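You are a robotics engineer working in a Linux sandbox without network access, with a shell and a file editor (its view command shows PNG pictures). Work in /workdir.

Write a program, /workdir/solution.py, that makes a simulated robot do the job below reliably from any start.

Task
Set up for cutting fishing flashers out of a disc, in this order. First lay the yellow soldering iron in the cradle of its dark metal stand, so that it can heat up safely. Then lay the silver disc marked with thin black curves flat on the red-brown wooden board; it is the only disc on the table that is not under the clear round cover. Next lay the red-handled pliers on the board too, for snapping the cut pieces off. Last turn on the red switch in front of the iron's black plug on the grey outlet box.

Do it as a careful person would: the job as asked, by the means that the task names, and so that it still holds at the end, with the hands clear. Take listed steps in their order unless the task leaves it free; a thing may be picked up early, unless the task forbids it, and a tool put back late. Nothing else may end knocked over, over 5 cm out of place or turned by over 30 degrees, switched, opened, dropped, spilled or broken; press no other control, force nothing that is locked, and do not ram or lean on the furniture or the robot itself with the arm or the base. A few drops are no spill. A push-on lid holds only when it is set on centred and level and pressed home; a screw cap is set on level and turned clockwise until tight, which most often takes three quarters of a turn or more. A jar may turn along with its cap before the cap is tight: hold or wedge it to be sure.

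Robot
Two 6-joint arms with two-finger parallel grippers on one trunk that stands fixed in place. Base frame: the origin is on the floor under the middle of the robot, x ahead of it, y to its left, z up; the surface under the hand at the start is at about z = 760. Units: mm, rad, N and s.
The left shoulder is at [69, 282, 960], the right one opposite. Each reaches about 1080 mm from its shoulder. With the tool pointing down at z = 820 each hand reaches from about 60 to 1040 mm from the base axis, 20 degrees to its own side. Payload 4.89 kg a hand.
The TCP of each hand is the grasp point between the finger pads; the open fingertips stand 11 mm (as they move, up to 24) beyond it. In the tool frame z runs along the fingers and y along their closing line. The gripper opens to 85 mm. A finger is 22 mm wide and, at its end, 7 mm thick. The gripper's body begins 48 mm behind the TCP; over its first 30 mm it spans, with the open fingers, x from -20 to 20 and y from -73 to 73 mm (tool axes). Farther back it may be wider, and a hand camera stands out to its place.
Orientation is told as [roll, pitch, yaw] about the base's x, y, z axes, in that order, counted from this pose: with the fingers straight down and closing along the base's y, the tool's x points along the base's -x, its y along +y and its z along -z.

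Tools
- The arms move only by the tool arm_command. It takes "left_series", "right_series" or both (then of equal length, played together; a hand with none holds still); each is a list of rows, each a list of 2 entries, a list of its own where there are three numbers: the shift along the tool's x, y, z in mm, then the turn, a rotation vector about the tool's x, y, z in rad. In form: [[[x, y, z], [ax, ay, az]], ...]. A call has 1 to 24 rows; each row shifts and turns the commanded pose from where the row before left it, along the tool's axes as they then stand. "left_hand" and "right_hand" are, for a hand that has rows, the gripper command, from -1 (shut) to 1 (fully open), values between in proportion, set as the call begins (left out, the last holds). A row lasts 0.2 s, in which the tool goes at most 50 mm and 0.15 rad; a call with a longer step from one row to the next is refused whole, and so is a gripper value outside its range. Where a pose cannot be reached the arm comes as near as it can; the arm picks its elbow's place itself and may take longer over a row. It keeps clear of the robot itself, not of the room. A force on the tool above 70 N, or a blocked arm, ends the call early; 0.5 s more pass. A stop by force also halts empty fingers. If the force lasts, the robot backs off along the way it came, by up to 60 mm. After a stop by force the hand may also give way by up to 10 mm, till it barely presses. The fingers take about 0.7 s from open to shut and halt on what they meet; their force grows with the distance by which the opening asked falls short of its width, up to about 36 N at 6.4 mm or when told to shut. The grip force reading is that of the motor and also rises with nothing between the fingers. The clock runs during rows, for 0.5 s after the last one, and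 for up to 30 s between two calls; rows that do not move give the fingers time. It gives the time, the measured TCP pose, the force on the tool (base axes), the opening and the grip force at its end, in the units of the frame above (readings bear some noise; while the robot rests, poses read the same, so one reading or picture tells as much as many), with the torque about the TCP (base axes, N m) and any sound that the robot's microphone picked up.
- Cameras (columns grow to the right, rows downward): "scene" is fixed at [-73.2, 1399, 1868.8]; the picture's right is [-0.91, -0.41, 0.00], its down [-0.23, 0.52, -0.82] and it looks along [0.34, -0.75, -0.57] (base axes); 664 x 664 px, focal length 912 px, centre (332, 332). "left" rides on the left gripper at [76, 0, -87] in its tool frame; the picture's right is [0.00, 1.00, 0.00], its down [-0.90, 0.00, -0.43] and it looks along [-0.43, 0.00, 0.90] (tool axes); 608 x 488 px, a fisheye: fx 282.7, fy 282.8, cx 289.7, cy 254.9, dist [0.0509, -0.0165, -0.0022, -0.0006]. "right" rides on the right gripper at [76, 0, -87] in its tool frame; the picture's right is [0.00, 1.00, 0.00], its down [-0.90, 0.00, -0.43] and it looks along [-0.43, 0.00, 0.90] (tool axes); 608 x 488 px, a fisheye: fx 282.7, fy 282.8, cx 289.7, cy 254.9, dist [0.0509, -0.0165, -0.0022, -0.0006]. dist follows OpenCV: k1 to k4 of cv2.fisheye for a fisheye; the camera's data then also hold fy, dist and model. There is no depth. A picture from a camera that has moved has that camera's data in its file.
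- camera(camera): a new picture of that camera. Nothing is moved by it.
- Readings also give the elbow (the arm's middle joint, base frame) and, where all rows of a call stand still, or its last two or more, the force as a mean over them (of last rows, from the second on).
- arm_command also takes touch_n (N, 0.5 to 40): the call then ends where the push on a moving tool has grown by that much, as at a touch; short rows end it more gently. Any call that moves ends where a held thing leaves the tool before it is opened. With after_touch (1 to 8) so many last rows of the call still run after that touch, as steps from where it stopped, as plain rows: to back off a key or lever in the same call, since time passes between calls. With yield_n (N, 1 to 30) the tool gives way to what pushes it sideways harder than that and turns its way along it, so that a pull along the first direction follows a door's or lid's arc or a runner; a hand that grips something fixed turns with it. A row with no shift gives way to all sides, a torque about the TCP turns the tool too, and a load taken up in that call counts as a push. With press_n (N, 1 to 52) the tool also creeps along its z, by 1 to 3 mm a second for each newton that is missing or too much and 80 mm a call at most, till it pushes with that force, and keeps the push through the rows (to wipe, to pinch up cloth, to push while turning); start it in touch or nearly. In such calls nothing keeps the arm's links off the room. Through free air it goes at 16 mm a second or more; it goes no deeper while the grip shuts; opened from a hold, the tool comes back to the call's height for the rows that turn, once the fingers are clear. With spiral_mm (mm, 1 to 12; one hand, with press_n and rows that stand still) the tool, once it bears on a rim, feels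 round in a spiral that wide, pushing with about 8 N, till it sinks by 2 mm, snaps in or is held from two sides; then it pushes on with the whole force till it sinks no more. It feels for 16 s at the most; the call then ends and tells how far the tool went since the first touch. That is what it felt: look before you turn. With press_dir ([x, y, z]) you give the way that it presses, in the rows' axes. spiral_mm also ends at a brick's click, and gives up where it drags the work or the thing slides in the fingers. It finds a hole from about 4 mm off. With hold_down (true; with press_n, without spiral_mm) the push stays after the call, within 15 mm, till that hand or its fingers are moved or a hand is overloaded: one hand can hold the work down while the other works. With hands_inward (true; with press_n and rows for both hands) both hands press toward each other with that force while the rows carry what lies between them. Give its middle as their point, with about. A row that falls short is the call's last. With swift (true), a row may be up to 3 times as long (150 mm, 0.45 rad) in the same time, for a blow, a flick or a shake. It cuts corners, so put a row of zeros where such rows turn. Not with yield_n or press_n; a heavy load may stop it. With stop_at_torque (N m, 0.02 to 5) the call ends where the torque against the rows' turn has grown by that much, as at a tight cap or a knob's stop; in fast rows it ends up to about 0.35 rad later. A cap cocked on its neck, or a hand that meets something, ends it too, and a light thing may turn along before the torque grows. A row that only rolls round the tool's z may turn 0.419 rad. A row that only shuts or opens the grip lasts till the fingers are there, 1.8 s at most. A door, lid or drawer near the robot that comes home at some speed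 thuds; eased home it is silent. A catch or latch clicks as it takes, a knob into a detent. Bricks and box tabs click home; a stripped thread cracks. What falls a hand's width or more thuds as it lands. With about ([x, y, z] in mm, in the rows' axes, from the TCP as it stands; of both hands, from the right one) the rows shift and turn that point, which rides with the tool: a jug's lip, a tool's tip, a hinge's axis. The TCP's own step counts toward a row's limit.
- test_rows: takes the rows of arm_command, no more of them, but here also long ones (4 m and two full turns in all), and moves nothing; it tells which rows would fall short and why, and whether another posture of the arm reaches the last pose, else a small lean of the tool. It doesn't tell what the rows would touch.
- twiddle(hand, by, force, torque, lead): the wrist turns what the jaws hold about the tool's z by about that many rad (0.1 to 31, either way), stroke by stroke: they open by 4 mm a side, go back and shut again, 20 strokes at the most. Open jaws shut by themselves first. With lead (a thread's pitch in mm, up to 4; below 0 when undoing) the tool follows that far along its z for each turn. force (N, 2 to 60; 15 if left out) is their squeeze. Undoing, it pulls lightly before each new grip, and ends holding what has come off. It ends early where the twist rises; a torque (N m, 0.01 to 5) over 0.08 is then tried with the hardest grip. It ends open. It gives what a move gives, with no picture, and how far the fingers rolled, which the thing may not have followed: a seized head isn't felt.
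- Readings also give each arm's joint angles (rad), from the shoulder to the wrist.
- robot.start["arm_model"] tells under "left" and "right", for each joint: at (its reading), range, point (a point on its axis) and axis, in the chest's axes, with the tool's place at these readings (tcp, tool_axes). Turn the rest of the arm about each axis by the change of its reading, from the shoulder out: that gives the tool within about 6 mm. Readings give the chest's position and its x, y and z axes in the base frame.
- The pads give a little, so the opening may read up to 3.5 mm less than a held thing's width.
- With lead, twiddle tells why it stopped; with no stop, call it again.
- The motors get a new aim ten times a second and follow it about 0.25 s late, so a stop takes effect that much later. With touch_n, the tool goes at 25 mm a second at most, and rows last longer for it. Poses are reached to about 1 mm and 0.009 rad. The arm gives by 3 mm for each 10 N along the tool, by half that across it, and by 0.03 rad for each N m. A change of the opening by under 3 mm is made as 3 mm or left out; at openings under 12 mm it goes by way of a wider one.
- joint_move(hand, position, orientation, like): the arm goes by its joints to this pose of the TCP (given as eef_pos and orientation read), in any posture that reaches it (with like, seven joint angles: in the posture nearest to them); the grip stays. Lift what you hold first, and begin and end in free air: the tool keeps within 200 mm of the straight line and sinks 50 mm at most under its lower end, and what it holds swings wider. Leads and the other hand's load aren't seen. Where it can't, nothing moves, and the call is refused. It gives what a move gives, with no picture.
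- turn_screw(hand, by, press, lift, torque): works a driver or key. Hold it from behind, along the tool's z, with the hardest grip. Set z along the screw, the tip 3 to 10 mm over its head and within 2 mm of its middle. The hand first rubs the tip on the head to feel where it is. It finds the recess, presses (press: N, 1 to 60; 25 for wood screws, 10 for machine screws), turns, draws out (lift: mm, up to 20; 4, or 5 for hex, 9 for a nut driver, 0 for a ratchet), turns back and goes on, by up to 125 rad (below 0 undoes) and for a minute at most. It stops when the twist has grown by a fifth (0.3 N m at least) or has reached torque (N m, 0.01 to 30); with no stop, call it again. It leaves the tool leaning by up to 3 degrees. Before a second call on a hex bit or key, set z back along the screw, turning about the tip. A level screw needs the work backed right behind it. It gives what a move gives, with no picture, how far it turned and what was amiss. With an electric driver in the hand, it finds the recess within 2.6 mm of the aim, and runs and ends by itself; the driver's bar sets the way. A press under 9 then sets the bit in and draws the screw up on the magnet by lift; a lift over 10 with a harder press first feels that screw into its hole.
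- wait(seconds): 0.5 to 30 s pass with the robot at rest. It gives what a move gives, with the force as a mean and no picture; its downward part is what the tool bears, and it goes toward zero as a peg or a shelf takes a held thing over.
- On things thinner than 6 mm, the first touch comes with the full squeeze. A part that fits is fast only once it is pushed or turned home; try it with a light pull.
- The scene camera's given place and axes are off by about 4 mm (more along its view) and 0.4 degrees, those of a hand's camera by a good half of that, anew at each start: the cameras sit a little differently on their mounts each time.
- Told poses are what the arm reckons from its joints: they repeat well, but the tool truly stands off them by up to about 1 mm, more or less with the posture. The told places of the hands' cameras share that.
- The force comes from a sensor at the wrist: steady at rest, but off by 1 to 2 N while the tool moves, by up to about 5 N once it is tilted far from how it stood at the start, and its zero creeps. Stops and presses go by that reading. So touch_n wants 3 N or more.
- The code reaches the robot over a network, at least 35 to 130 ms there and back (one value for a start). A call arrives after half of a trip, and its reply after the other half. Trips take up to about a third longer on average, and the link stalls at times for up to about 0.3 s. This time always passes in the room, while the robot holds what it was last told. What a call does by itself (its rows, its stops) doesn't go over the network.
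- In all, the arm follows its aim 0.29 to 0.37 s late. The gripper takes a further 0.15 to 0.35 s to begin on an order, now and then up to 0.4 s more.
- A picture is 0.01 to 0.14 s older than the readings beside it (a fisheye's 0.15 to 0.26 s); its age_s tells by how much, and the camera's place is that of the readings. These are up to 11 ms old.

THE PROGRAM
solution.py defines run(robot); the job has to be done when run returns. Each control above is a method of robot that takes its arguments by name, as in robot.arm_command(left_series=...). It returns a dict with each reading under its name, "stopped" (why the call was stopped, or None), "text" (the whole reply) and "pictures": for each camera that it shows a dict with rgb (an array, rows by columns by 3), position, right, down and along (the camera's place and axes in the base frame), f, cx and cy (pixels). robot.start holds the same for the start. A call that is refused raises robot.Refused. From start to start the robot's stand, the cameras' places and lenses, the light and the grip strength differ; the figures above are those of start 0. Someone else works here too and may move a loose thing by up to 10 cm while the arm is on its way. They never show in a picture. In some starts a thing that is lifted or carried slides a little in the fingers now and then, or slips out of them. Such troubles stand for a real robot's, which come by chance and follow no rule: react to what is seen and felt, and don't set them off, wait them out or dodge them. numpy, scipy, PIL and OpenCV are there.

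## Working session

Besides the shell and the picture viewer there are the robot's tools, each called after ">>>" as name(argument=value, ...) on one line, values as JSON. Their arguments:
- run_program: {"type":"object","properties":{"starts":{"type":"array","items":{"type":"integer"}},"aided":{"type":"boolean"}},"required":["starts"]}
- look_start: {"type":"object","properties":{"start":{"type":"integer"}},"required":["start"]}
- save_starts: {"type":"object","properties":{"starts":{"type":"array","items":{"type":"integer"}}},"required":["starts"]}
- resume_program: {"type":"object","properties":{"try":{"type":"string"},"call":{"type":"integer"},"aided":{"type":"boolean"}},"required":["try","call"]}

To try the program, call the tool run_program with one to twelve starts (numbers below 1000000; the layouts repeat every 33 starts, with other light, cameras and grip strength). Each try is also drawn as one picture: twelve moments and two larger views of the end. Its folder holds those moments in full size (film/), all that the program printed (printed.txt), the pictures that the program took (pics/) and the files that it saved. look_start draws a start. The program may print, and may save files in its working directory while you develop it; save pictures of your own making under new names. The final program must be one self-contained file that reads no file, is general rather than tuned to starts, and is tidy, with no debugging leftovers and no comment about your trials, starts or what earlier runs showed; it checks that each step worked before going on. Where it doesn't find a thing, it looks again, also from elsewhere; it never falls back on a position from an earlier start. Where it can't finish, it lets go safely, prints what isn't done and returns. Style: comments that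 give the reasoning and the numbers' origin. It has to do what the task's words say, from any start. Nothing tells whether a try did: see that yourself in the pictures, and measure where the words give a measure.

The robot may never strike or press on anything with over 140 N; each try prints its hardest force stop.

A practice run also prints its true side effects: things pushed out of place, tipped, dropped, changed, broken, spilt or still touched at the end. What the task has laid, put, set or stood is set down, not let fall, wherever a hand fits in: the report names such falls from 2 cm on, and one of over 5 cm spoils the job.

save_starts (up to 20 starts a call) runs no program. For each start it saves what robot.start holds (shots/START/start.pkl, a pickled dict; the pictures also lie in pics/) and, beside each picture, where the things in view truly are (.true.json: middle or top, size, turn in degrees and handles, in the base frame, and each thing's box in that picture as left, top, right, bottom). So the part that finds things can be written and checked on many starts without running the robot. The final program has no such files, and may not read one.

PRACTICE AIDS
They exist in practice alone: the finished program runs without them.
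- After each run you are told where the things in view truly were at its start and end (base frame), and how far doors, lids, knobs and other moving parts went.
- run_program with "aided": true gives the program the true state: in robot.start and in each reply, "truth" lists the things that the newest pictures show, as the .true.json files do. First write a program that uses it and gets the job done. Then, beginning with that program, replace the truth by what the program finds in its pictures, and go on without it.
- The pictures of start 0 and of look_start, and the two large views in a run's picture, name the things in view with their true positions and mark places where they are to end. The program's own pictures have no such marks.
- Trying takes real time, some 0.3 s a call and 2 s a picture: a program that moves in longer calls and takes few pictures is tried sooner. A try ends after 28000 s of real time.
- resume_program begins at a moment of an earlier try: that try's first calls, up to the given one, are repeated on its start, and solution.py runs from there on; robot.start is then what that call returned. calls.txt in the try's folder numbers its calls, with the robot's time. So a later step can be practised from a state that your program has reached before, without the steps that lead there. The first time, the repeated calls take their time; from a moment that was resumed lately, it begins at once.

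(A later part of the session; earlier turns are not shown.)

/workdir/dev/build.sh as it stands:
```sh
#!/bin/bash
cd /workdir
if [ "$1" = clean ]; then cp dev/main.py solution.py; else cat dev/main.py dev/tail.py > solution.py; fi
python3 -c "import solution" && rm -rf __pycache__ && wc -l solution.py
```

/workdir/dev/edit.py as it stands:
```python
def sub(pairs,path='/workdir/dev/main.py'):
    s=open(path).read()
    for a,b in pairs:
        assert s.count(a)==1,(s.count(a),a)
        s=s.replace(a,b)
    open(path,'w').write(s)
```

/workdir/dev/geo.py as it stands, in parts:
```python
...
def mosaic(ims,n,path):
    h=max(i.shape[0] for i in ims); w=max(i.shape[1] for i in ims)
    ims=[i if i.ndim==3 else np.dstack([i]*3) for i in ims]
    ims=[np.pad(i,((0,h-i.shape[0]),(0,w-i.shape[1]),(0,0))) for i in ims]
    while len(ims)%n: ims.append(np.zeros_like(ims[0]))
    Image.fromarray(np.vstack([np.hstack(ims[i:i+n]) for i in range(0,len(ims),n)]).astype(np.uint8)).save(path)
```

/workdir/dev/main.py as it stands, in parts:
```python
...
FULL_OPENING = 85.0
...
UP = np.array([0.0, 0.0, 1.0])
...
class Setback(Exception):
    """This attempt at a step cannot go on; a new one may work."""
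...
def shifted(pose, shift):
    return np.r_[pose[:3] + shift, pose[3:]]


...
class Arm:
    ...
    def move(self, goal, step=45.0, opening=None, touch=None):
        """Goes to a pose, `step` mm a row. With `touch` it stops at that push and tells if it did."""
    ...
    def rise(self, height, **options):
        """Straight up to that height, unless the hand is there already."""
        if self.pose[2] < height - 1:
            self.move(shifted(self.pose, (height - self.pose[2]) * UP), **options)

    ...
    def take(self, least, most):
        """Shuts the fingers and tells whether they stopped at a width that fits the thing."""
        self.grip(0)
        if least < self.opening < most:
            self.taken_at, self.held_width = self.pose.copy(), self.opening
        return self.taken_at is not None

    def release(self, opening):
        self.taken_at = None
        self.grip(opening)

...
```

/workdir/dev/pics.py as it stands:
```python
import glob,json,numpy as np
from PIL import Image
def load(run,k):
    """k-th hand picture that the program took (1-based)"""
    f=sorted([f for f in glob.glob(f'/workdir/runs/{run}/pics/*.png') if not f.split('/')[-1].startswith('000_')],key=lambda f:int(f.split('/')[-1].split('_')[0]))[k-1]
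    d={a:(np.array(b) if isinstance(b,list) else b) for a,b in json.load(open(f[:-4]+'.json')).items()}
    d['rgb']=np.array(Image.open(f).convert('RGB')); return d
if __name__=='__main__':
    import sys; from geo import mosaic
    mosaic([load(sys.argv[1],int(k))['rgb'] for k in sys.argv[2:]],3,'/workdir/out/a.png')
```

```bash
cd /workdir && python3 - <<'E'
import sys; sys.path.insert(0,'/workdir/dev')
from pics import load; from geo import *
ims=[load('015_start45',k)['rgb'] for k in (21,22,25,26)]+[load('015_start46',k)['rgb'] for k in (7,8)]+[load('015_start40',k)['rgb'] for k in (28,30,32)]
mosaic(ims,3,'/workdir/out/a.png')
E
awk '$1>150 && $1<275' runs/015_start40/log.txt | grep -v " move\|board" | cut -c1-140; echo; awk '$1>179 && $1<255' runs/015_start45/log.txt | grep -v "board" | cut -c1-140
```

```text
 152.2 R grip 0 -> 50.8 F [ 0.8 -0.3  0. ] 
 158.3 SETBACK it slipped out of the fingers
 166.4 L PICTURE 22 w 85.2
 171.9 R PICTURE 23 w 85.2
 171.9   search pliers 130 [760.8 -358.5 768.0 -174.9deg sp0.29] s=0.16
 171.9   search pliers 420 [680.1 -341.6 768.0 -71.9deg sp0.00] s=0.94
 171.9   search pliers 420 [676.0 -341.6 768.0 -71.7deg sp0.00] s=0.92
 203.2 R PICTURE 24 w 85.2
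 203.2   search pliers 130 [765.8 -350.5 768.0 -178.3deg sp0.33] s=0.20
 206.7 R PICTURE 25 w 85.2
 206.7   search pliers 130 [765.1 -355.1 768.0 -178.5deg sp0.30] s=0.17
 211.7 R PICTURE 26 w 85.2
 214.9 R PICTURE 27 w 85.2
 214.9   search pliers 420 [695.0 141.5 768.0 -124.4deg sp0.01] s=0.64
 214.9   search pliers 420 [871.5 -237.4 768.0 0.1deg sp0.29] s=0.20
 249.0 R PICTURE 28 w 85.2
 249.0   search pliers 130 [695.5 139.2 768.0 -124.6deg sp0.01] s=0.85
 249.0   refine pliers [695.5 139.2 768.0 -124.6deg sp0.01] -> [695.4 139.1 768.0 -124.6deg sp0.01] s=0.85
 249.0   unreachable [703.9 151.4 784.    0.   -0.3   4.1]
 255.5 R PICTURE 29 w 80.4
 255.5   refine pliers [695.4 139.1 768.0 -124.6deg sp0.01] -> [697.2 141.5 768.0 -125.0deg sp0.02] s=0.73
 255.5   refine pliers [697.2 141.5 768.0 -125.0deg sp0.02] -> [697.3 141.6 768.0 -124.9deg sp0.02] s=0.72
 259.5 R PICTURE 30 w 80.4
 259.5   refine pliers [697.3 141.6 768.0 -124.9deg sp0.02] -> [698.2 142.9 768.0 -125.7deg sp0.02] s=0.76
 259.5   refine pliers [698.2 142.9 768.0 -125.7deg sp0.02] -> [697.6 142.0 768.0 -125.1deg sp0.01] s=0.74
 262.1 R grip 0 -> 52.0 F [0.5 0.2 0.2] 
 265.7 SETBACK it slipped out of the fingers
 274.2 L PICTURE 31 w 85.2

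 179.9 SETBACK it slipped out of the fingers
 179.9 R move [ 681.9 -483.2  875. ] [ -0.3 -17.5 105.6] {'step': 20} err [-0.4  0.2 -3.9] F [-1.3 -0.1 -0.3] w 40.5 el 1.62  stopped in row
 181.2 R move [ 681.5 -483.   920. ] [ -0.4 -17.3 105.6] {'step': 25} err [ 0.4 -0.2  0. ] F [-0.7 -0.2 -0.6] w 0.0 el 1.56  
 185.2 R move [ 420. -480. 1050.] [0. 0. 0.] {'opening': 85.0} err [-0.3  0.4 -0.2] F [0.2 0.1 0. ] w 85.2 el 2.10  
 187.9 L move [ 698.3  245.3 1126.5] [  0.  -14.3 -15.3] {'opening': 85.0} err [-0.  -0.8 -0.9] F [ 0.7  0.3 -0.4] w 85.2 el 1.43  
 187.9 L PICTURE 26 w 85.2
 191.0 L move [ 420.  480. 1050.] [0. 0. 0.] {'opening': 85.0} err [0.4 0.4 0.3] F [ 1.   0.  -0.5] w 85.2 el 2.10  
 193.6 R move [ 739. -487.  931.] [0. 0. 0.] {'opening': 85.0} err [-0.   0.9 -0.6] F [-0.1  0.5  0.4] w 85.2 el 1.47  
 193.6 R PICTURE 27 w 85.2
 193.6   search pliers 130 [691.5 -488.7 768.0 -75.2deg sp0.00] s=0.97
 193.6   refine pliers [691.5 -488.7 768.0 -75.2deg sp0.00] -> [691.6 -488.7 768.0 -75.1deg sp0.00] s=0.98
 199.9 R move [ 690.3 -483.8  920. ] [  0.  -17.2 464.9] {'opening': 80} err [0.4 0.1 0.1] F [-1.  -0.4 -0.2] w 80.5 el 1.53  
 201.2 R move [ 690.3 -483.8  854. ] [  0.  -17.2 464.9] {} err [ 0.1 -0.1  0. ] F [-1.1 -0.4 -0.4] w 80.5 el 1.60  
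 201.2 R PICTURE 28 w 80.5
 201.2   refine pliers [691.6 -488.7 768.0 -75.1deg sp0.00] -> [690.0 -485.2 768.0 -75.3deg sp0.00] s=0.98
 201.2   refine pliers [690.0 -485.2 768.0 -75.3deg sp0.00] -> [690.0 -485.2 768.0 -75.1deg sp0.00] s=0.98
 205.4 R move [ 688.7 -480.3  784. ] [  0.  -17.2 464.9] {'step': 5, 'touch': 4} err [-0.4  0.   5.8] F [-0.7  0.   1.2] w 80.5 el 1.65  sto
 206.4 R move [ 688.3 -480.3  795.8] [  0.2 -17.3 104.7] {} err [ 0.6 -0.4 -0.1] F [-1.4 -0.3 -0.7] w 80.5 el 1.65  
 206.4 R PICTURE 29 w 80.5
 206.4   refine pliers [690.0 -485.2 768.0 -75.1deg sp0.00] -> [669.9 -501.7 768.0 -95.6deg sp-0.02] s=0.00
 206.4   search pliers 130 [624.0 -495.4 768.0 -73.4deg sp0.29] s=0.27
 209.9 R grip 80 -> 80.5 F [-1.2 -0.3 -0.6] 
 211.4 R move [ 688.8 -480.6  854. ] [  0.  -17.3 104.8] {'step': 20} err [ 0.3  0.4 -0.2] F [-1.1 -0.2 -0.2] w 80.5 el 1.61  
 212.7 R move [ 689.1 -480.2  920. ] [ -0.1 -17.3 105.3] {} err [-0.3  0.   0.9] F [-1.  -0.3 -0.4] w 80.5 el 1.54  
 216.7 R move [ 745.9 -485.2  931. ] [0. 0. 0.] {'opening': 85.0} err [ 0.4  0.6 -0.9] F [-0.3  0.7  0. ] w 85.2 el 1.44  
 216.7 R PICTURE 30 w 85.2
 216.7   search pliers 130 [627.7 -501.3 768.0 -77.9deg sp0.22] s=0.98
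 220.6 R move [ 683.7 -501.3  931. ] [0. 0. 0.] {'opening': 85.0} err [-0.5 -0.6  0. ] F [0.3 0.8 0.1] w 85.2 el 1.64  
 220.6 R PICTURE 31 w 85.2
 220.6   search pliers 130 [626.9 -502.1 768.0 -77.6deg sp0.22] s=0.98
 220.6   refine pliers [626.9 -502.1 768.0 -77.6deg sp0.22] -> [626.9 -502.0 768.0 -77.7deg sp0.22] s=0.98
 227.2 R move [ 632.  -525.4  920. ] [  0.  -17.2 462.3] {'opening': 80} err [0.7 0.2 0. ] F [-0.5  0.1 -0.1] w 80.5 el 1.69  
 228.4 R move [ 632.  -525.4  854. ] [  0.  -17.2 462.3] {} err [-0.   0.2  0.1] F [-1.6 -0.2  0.3] w 80.5 el 1.76  
 228.4 R PICTURE 32 w 80.5
 228.4   refine pliers [626.9 -502.0 768.0 -77.7deg sp0.22] -> [625.0 -499.3 768.0 -78.0deg sp0.23] s=0.98
 228.4   refine pliers [625.0 -499.3 768.0 -78.0deg sp0.23] -> [625.0 -499.4 768.0 -78.0deg sp0.23] s=0.98
 232.5 R move [ 630.1 -523.4  784. ] [  0.  -17.2 462. ] {'step': 5, 'touch': 4} err [0.1 0.1 0.3] F [-1.3 -0.1  0.4] w 80.5 el 1.82  
 232.5 R PICTURE 33 w 80.5
 232.5   refine pliers [625.0 -499.4 768.0 -78.0deg sp0.23] -> [624.5 -497.2 768.0 -77.9deg sp0.23] s=0.99
 232.5   refine pliers [624.5 -497.2 768.0 -77.9deg sp0.23] -> [624.4 -496.9 768.0 -77.9deg sp0.24] s=0.99
 235.0 R grip 0 -> 46.5 F [-3.8 -2.2  4.5] 
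 236.9 R grip 80 -> 80.0 F [-1.1 -0.2 -0.2] 
 238.5 R move [ 629.6 -523.9  854. ] [ -0.1 -17.  101.8] {'step': 20} err [-0.1  0.3 -2.6] F [-1.4  0.1 -0.2] w 80.0 el 1.78  
 239.8 R move [ 629.7 -521.3  854. ] [  0.  -17.2 462.1] {'opening': 80} err [-0.3  0.1  0.4] F [-1.  -0.3 -0.9] w 80.0 el 1.78  
 239.8 R PICTURE 34 w 80.0
 239.8   refine pliers [624.4 -496.9 768.0 -77.9deg sp0.24] -> [641.8 -500.9 768.0 -96.2deg sp0.37] s=0.00
 239.8   search pliers 130 [625.4 -502.0 768.0 -74.3deg sp0.00] s=0.98
 239.8   refine pliers [625.4 -502.0 768.0 -74.3deg sp0.00] -> [625.4 -502.0 768.0 -74.3deg sp0.00] s=0.98
 243.4 R move [ 624.  -497.1  854. ] [  0.  -17.2 465.7] {'opening': 80} err [ 0.5  0.3 -0.5] F [-0.8 -0.4 -0.2] w 80.0 el 1.79  
 243.4 R PICTURE 35 w 80.0
 243.4   refine pliers [625.4 -502.0 768.0 -74.3deg sp0.00] -> [625.5 -501.8 768.0 -74.2deg sp0.00] s=0.98
 243.4   refine pliers [625.5 -501.8 768.0 -74.2deg sp0.00] -> [625.5 -501.9 768.0 -74.3deg sp0.00] s=0.98
 247.2 R move [ 624.1 -497.1  784. ] [  0.  -17.2 465.7] {'step': 5, 'touch': 4} err [0.4 0.4 0.9] F [-1.1  0.   0.2] w 80.0 el 1.84  
 247.2 R PICTURE 36 w 80.0
 247.2   refine pliers [625.5 -501.9 768.0 -74.3deg sp0.00] -> [625.0 -502.3 768.0 -74.4deg sp0.00] s=0.99
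 247.2   refine pliers [625.0 -502.3 768.0 -74.4deg sp0.00] -> [625.0 -502.4 768.0 -74.4deg sp0.00] s=0.99
 249.6 R grip 0 -> 50.8 F [-0.9 -0.5  0.3] 
 251.4 R move [ 624.4 -496.9  875. ] [  0.  -17.2 105.8] {'step': 20} err [ 0.1 -0.3 -0.2] F [-0.9 -0.3 -2.3] w 50.8 el 1.77  
```

View /workdir/out/a.png

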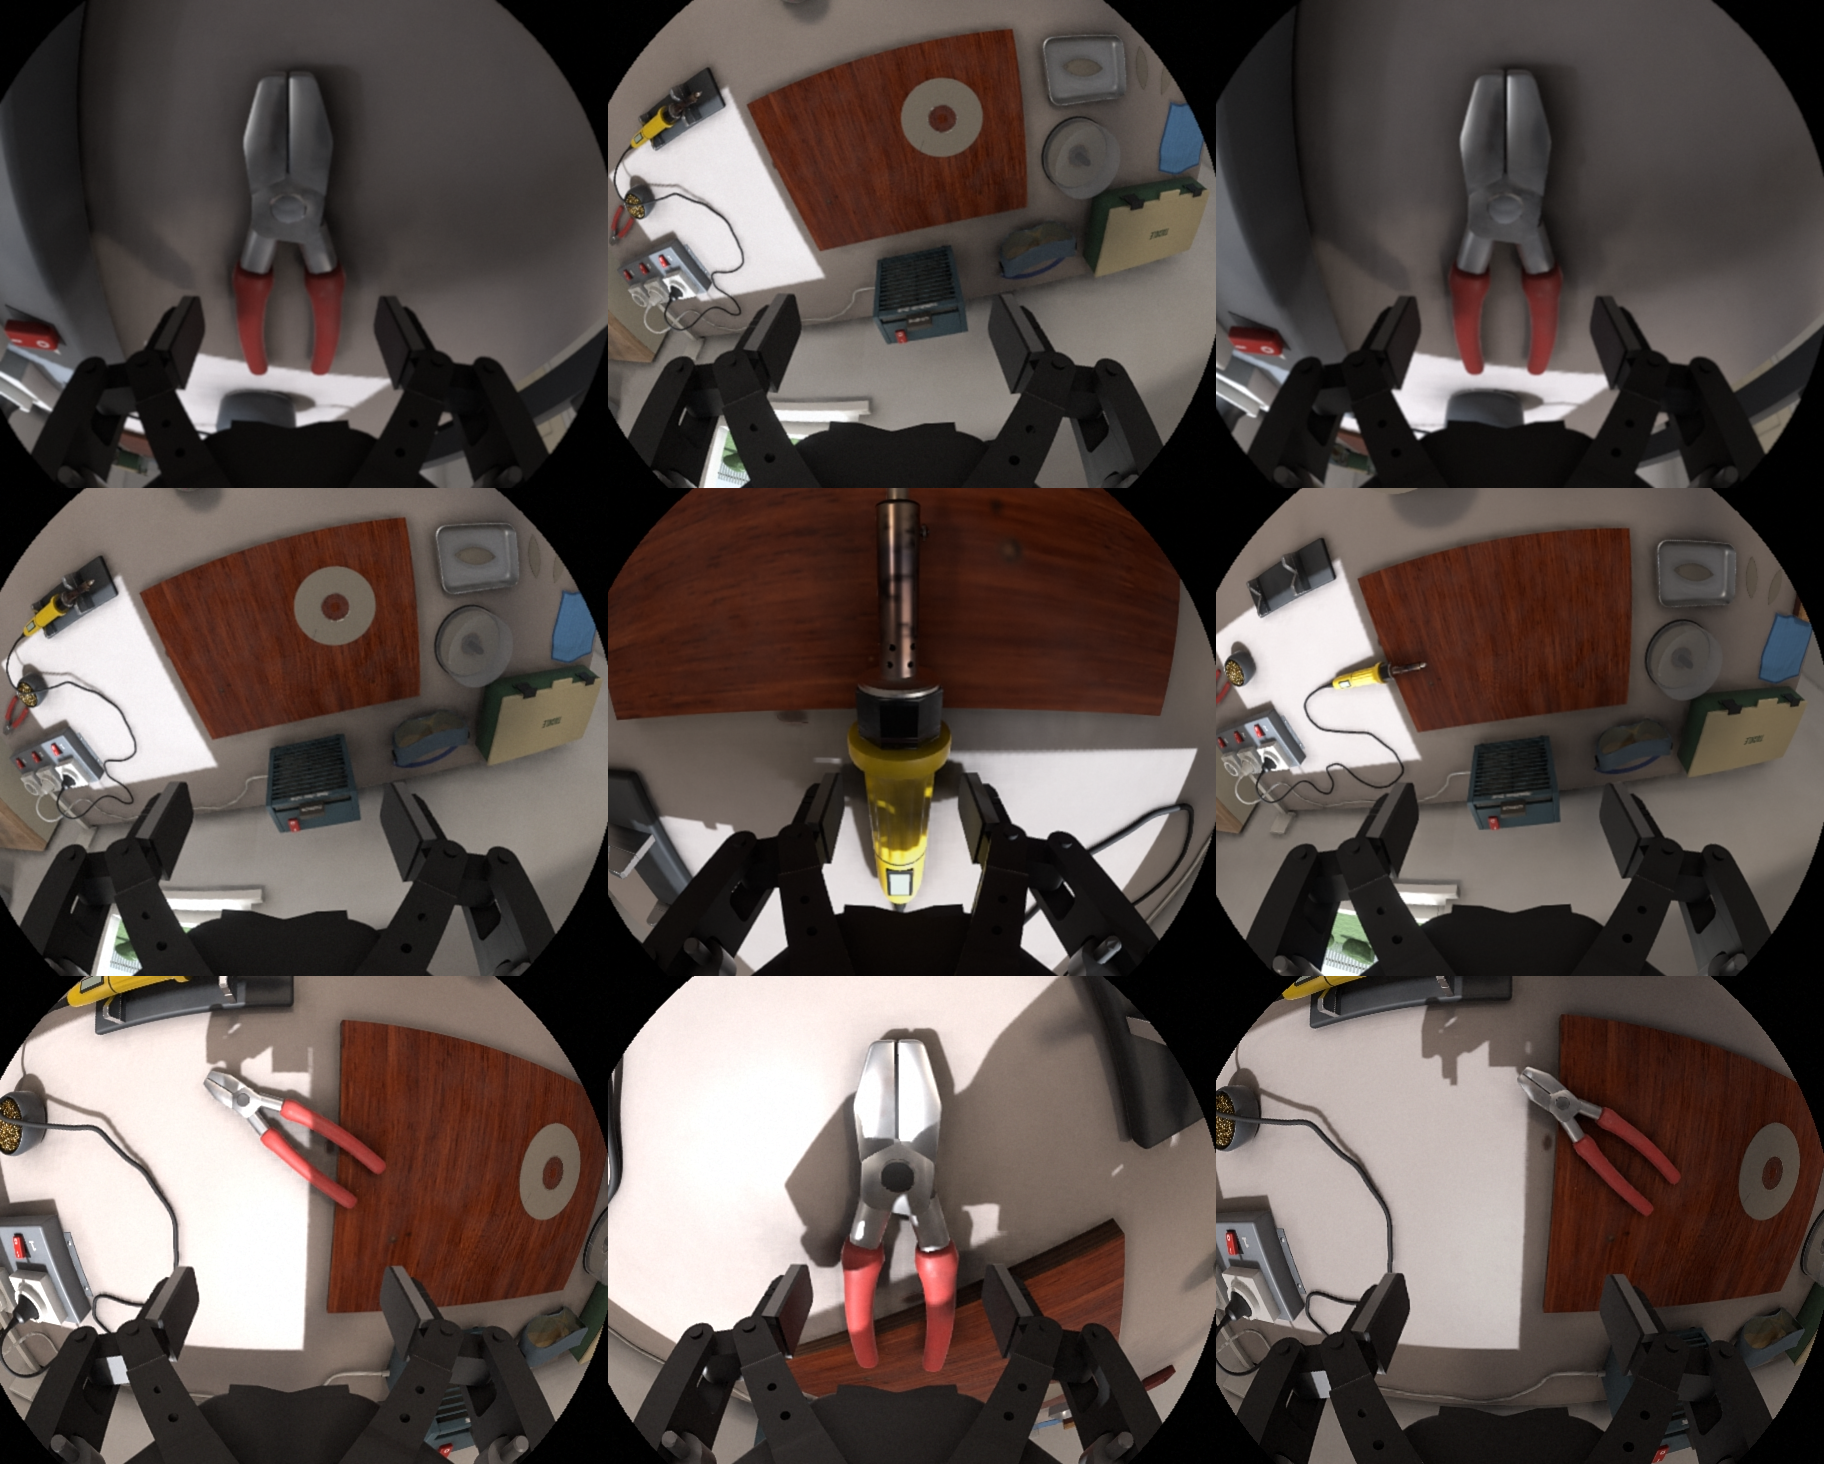

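```bash
cd /workdir && cat > /tmp/e.py <<'E'
import sys,re; sys.path.insert(0,'/workdir/dev')
from edit import sub
sub([
('''            self.taken_at = None
            raise Setback("it slipped out of the fingers")''','''            raise Setback("it slipped out of the fingers")'''),
('''        if self.taken_at is not None:
            home = self.taken_at
            with suppress(Setback):
                self.rise(home[2] + 70, step=20)
                self.move(shifted(home, 70 * UP), step=25)
            with suppress(Setback):
                self.move(shifted(self.pose, (home[2] - 3 - self.pose[2]) * UP), step=3, touch=4)
            self.release(self.held_width + 25)
''','''        home, self.taken_at = self.taken_at, None
        # A thing that slipped may still hang by a thinner part, so the fingers are asked.
        if home is not None and self.take(0.5, FULL_OPENING):
            with suppress(Setback):
                self.rise(home[2] + 70, step=20)
                self.move(np.r_[home[:2], self.pose[2], home[3:]], step=25)
            with suppress(Setback):
                self.move(shifted(self.pose, (home[2] - 3 - self.pose[2]) * UP), step=3, touch=4)
            self.release(self.held_width + 25)
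'''),
("ATTEMPTS = 5","ATTEMPTS = 6"),
])
E
python3 /tmp/e.py && dev/build.sh
```

```text
897 solution.py
```

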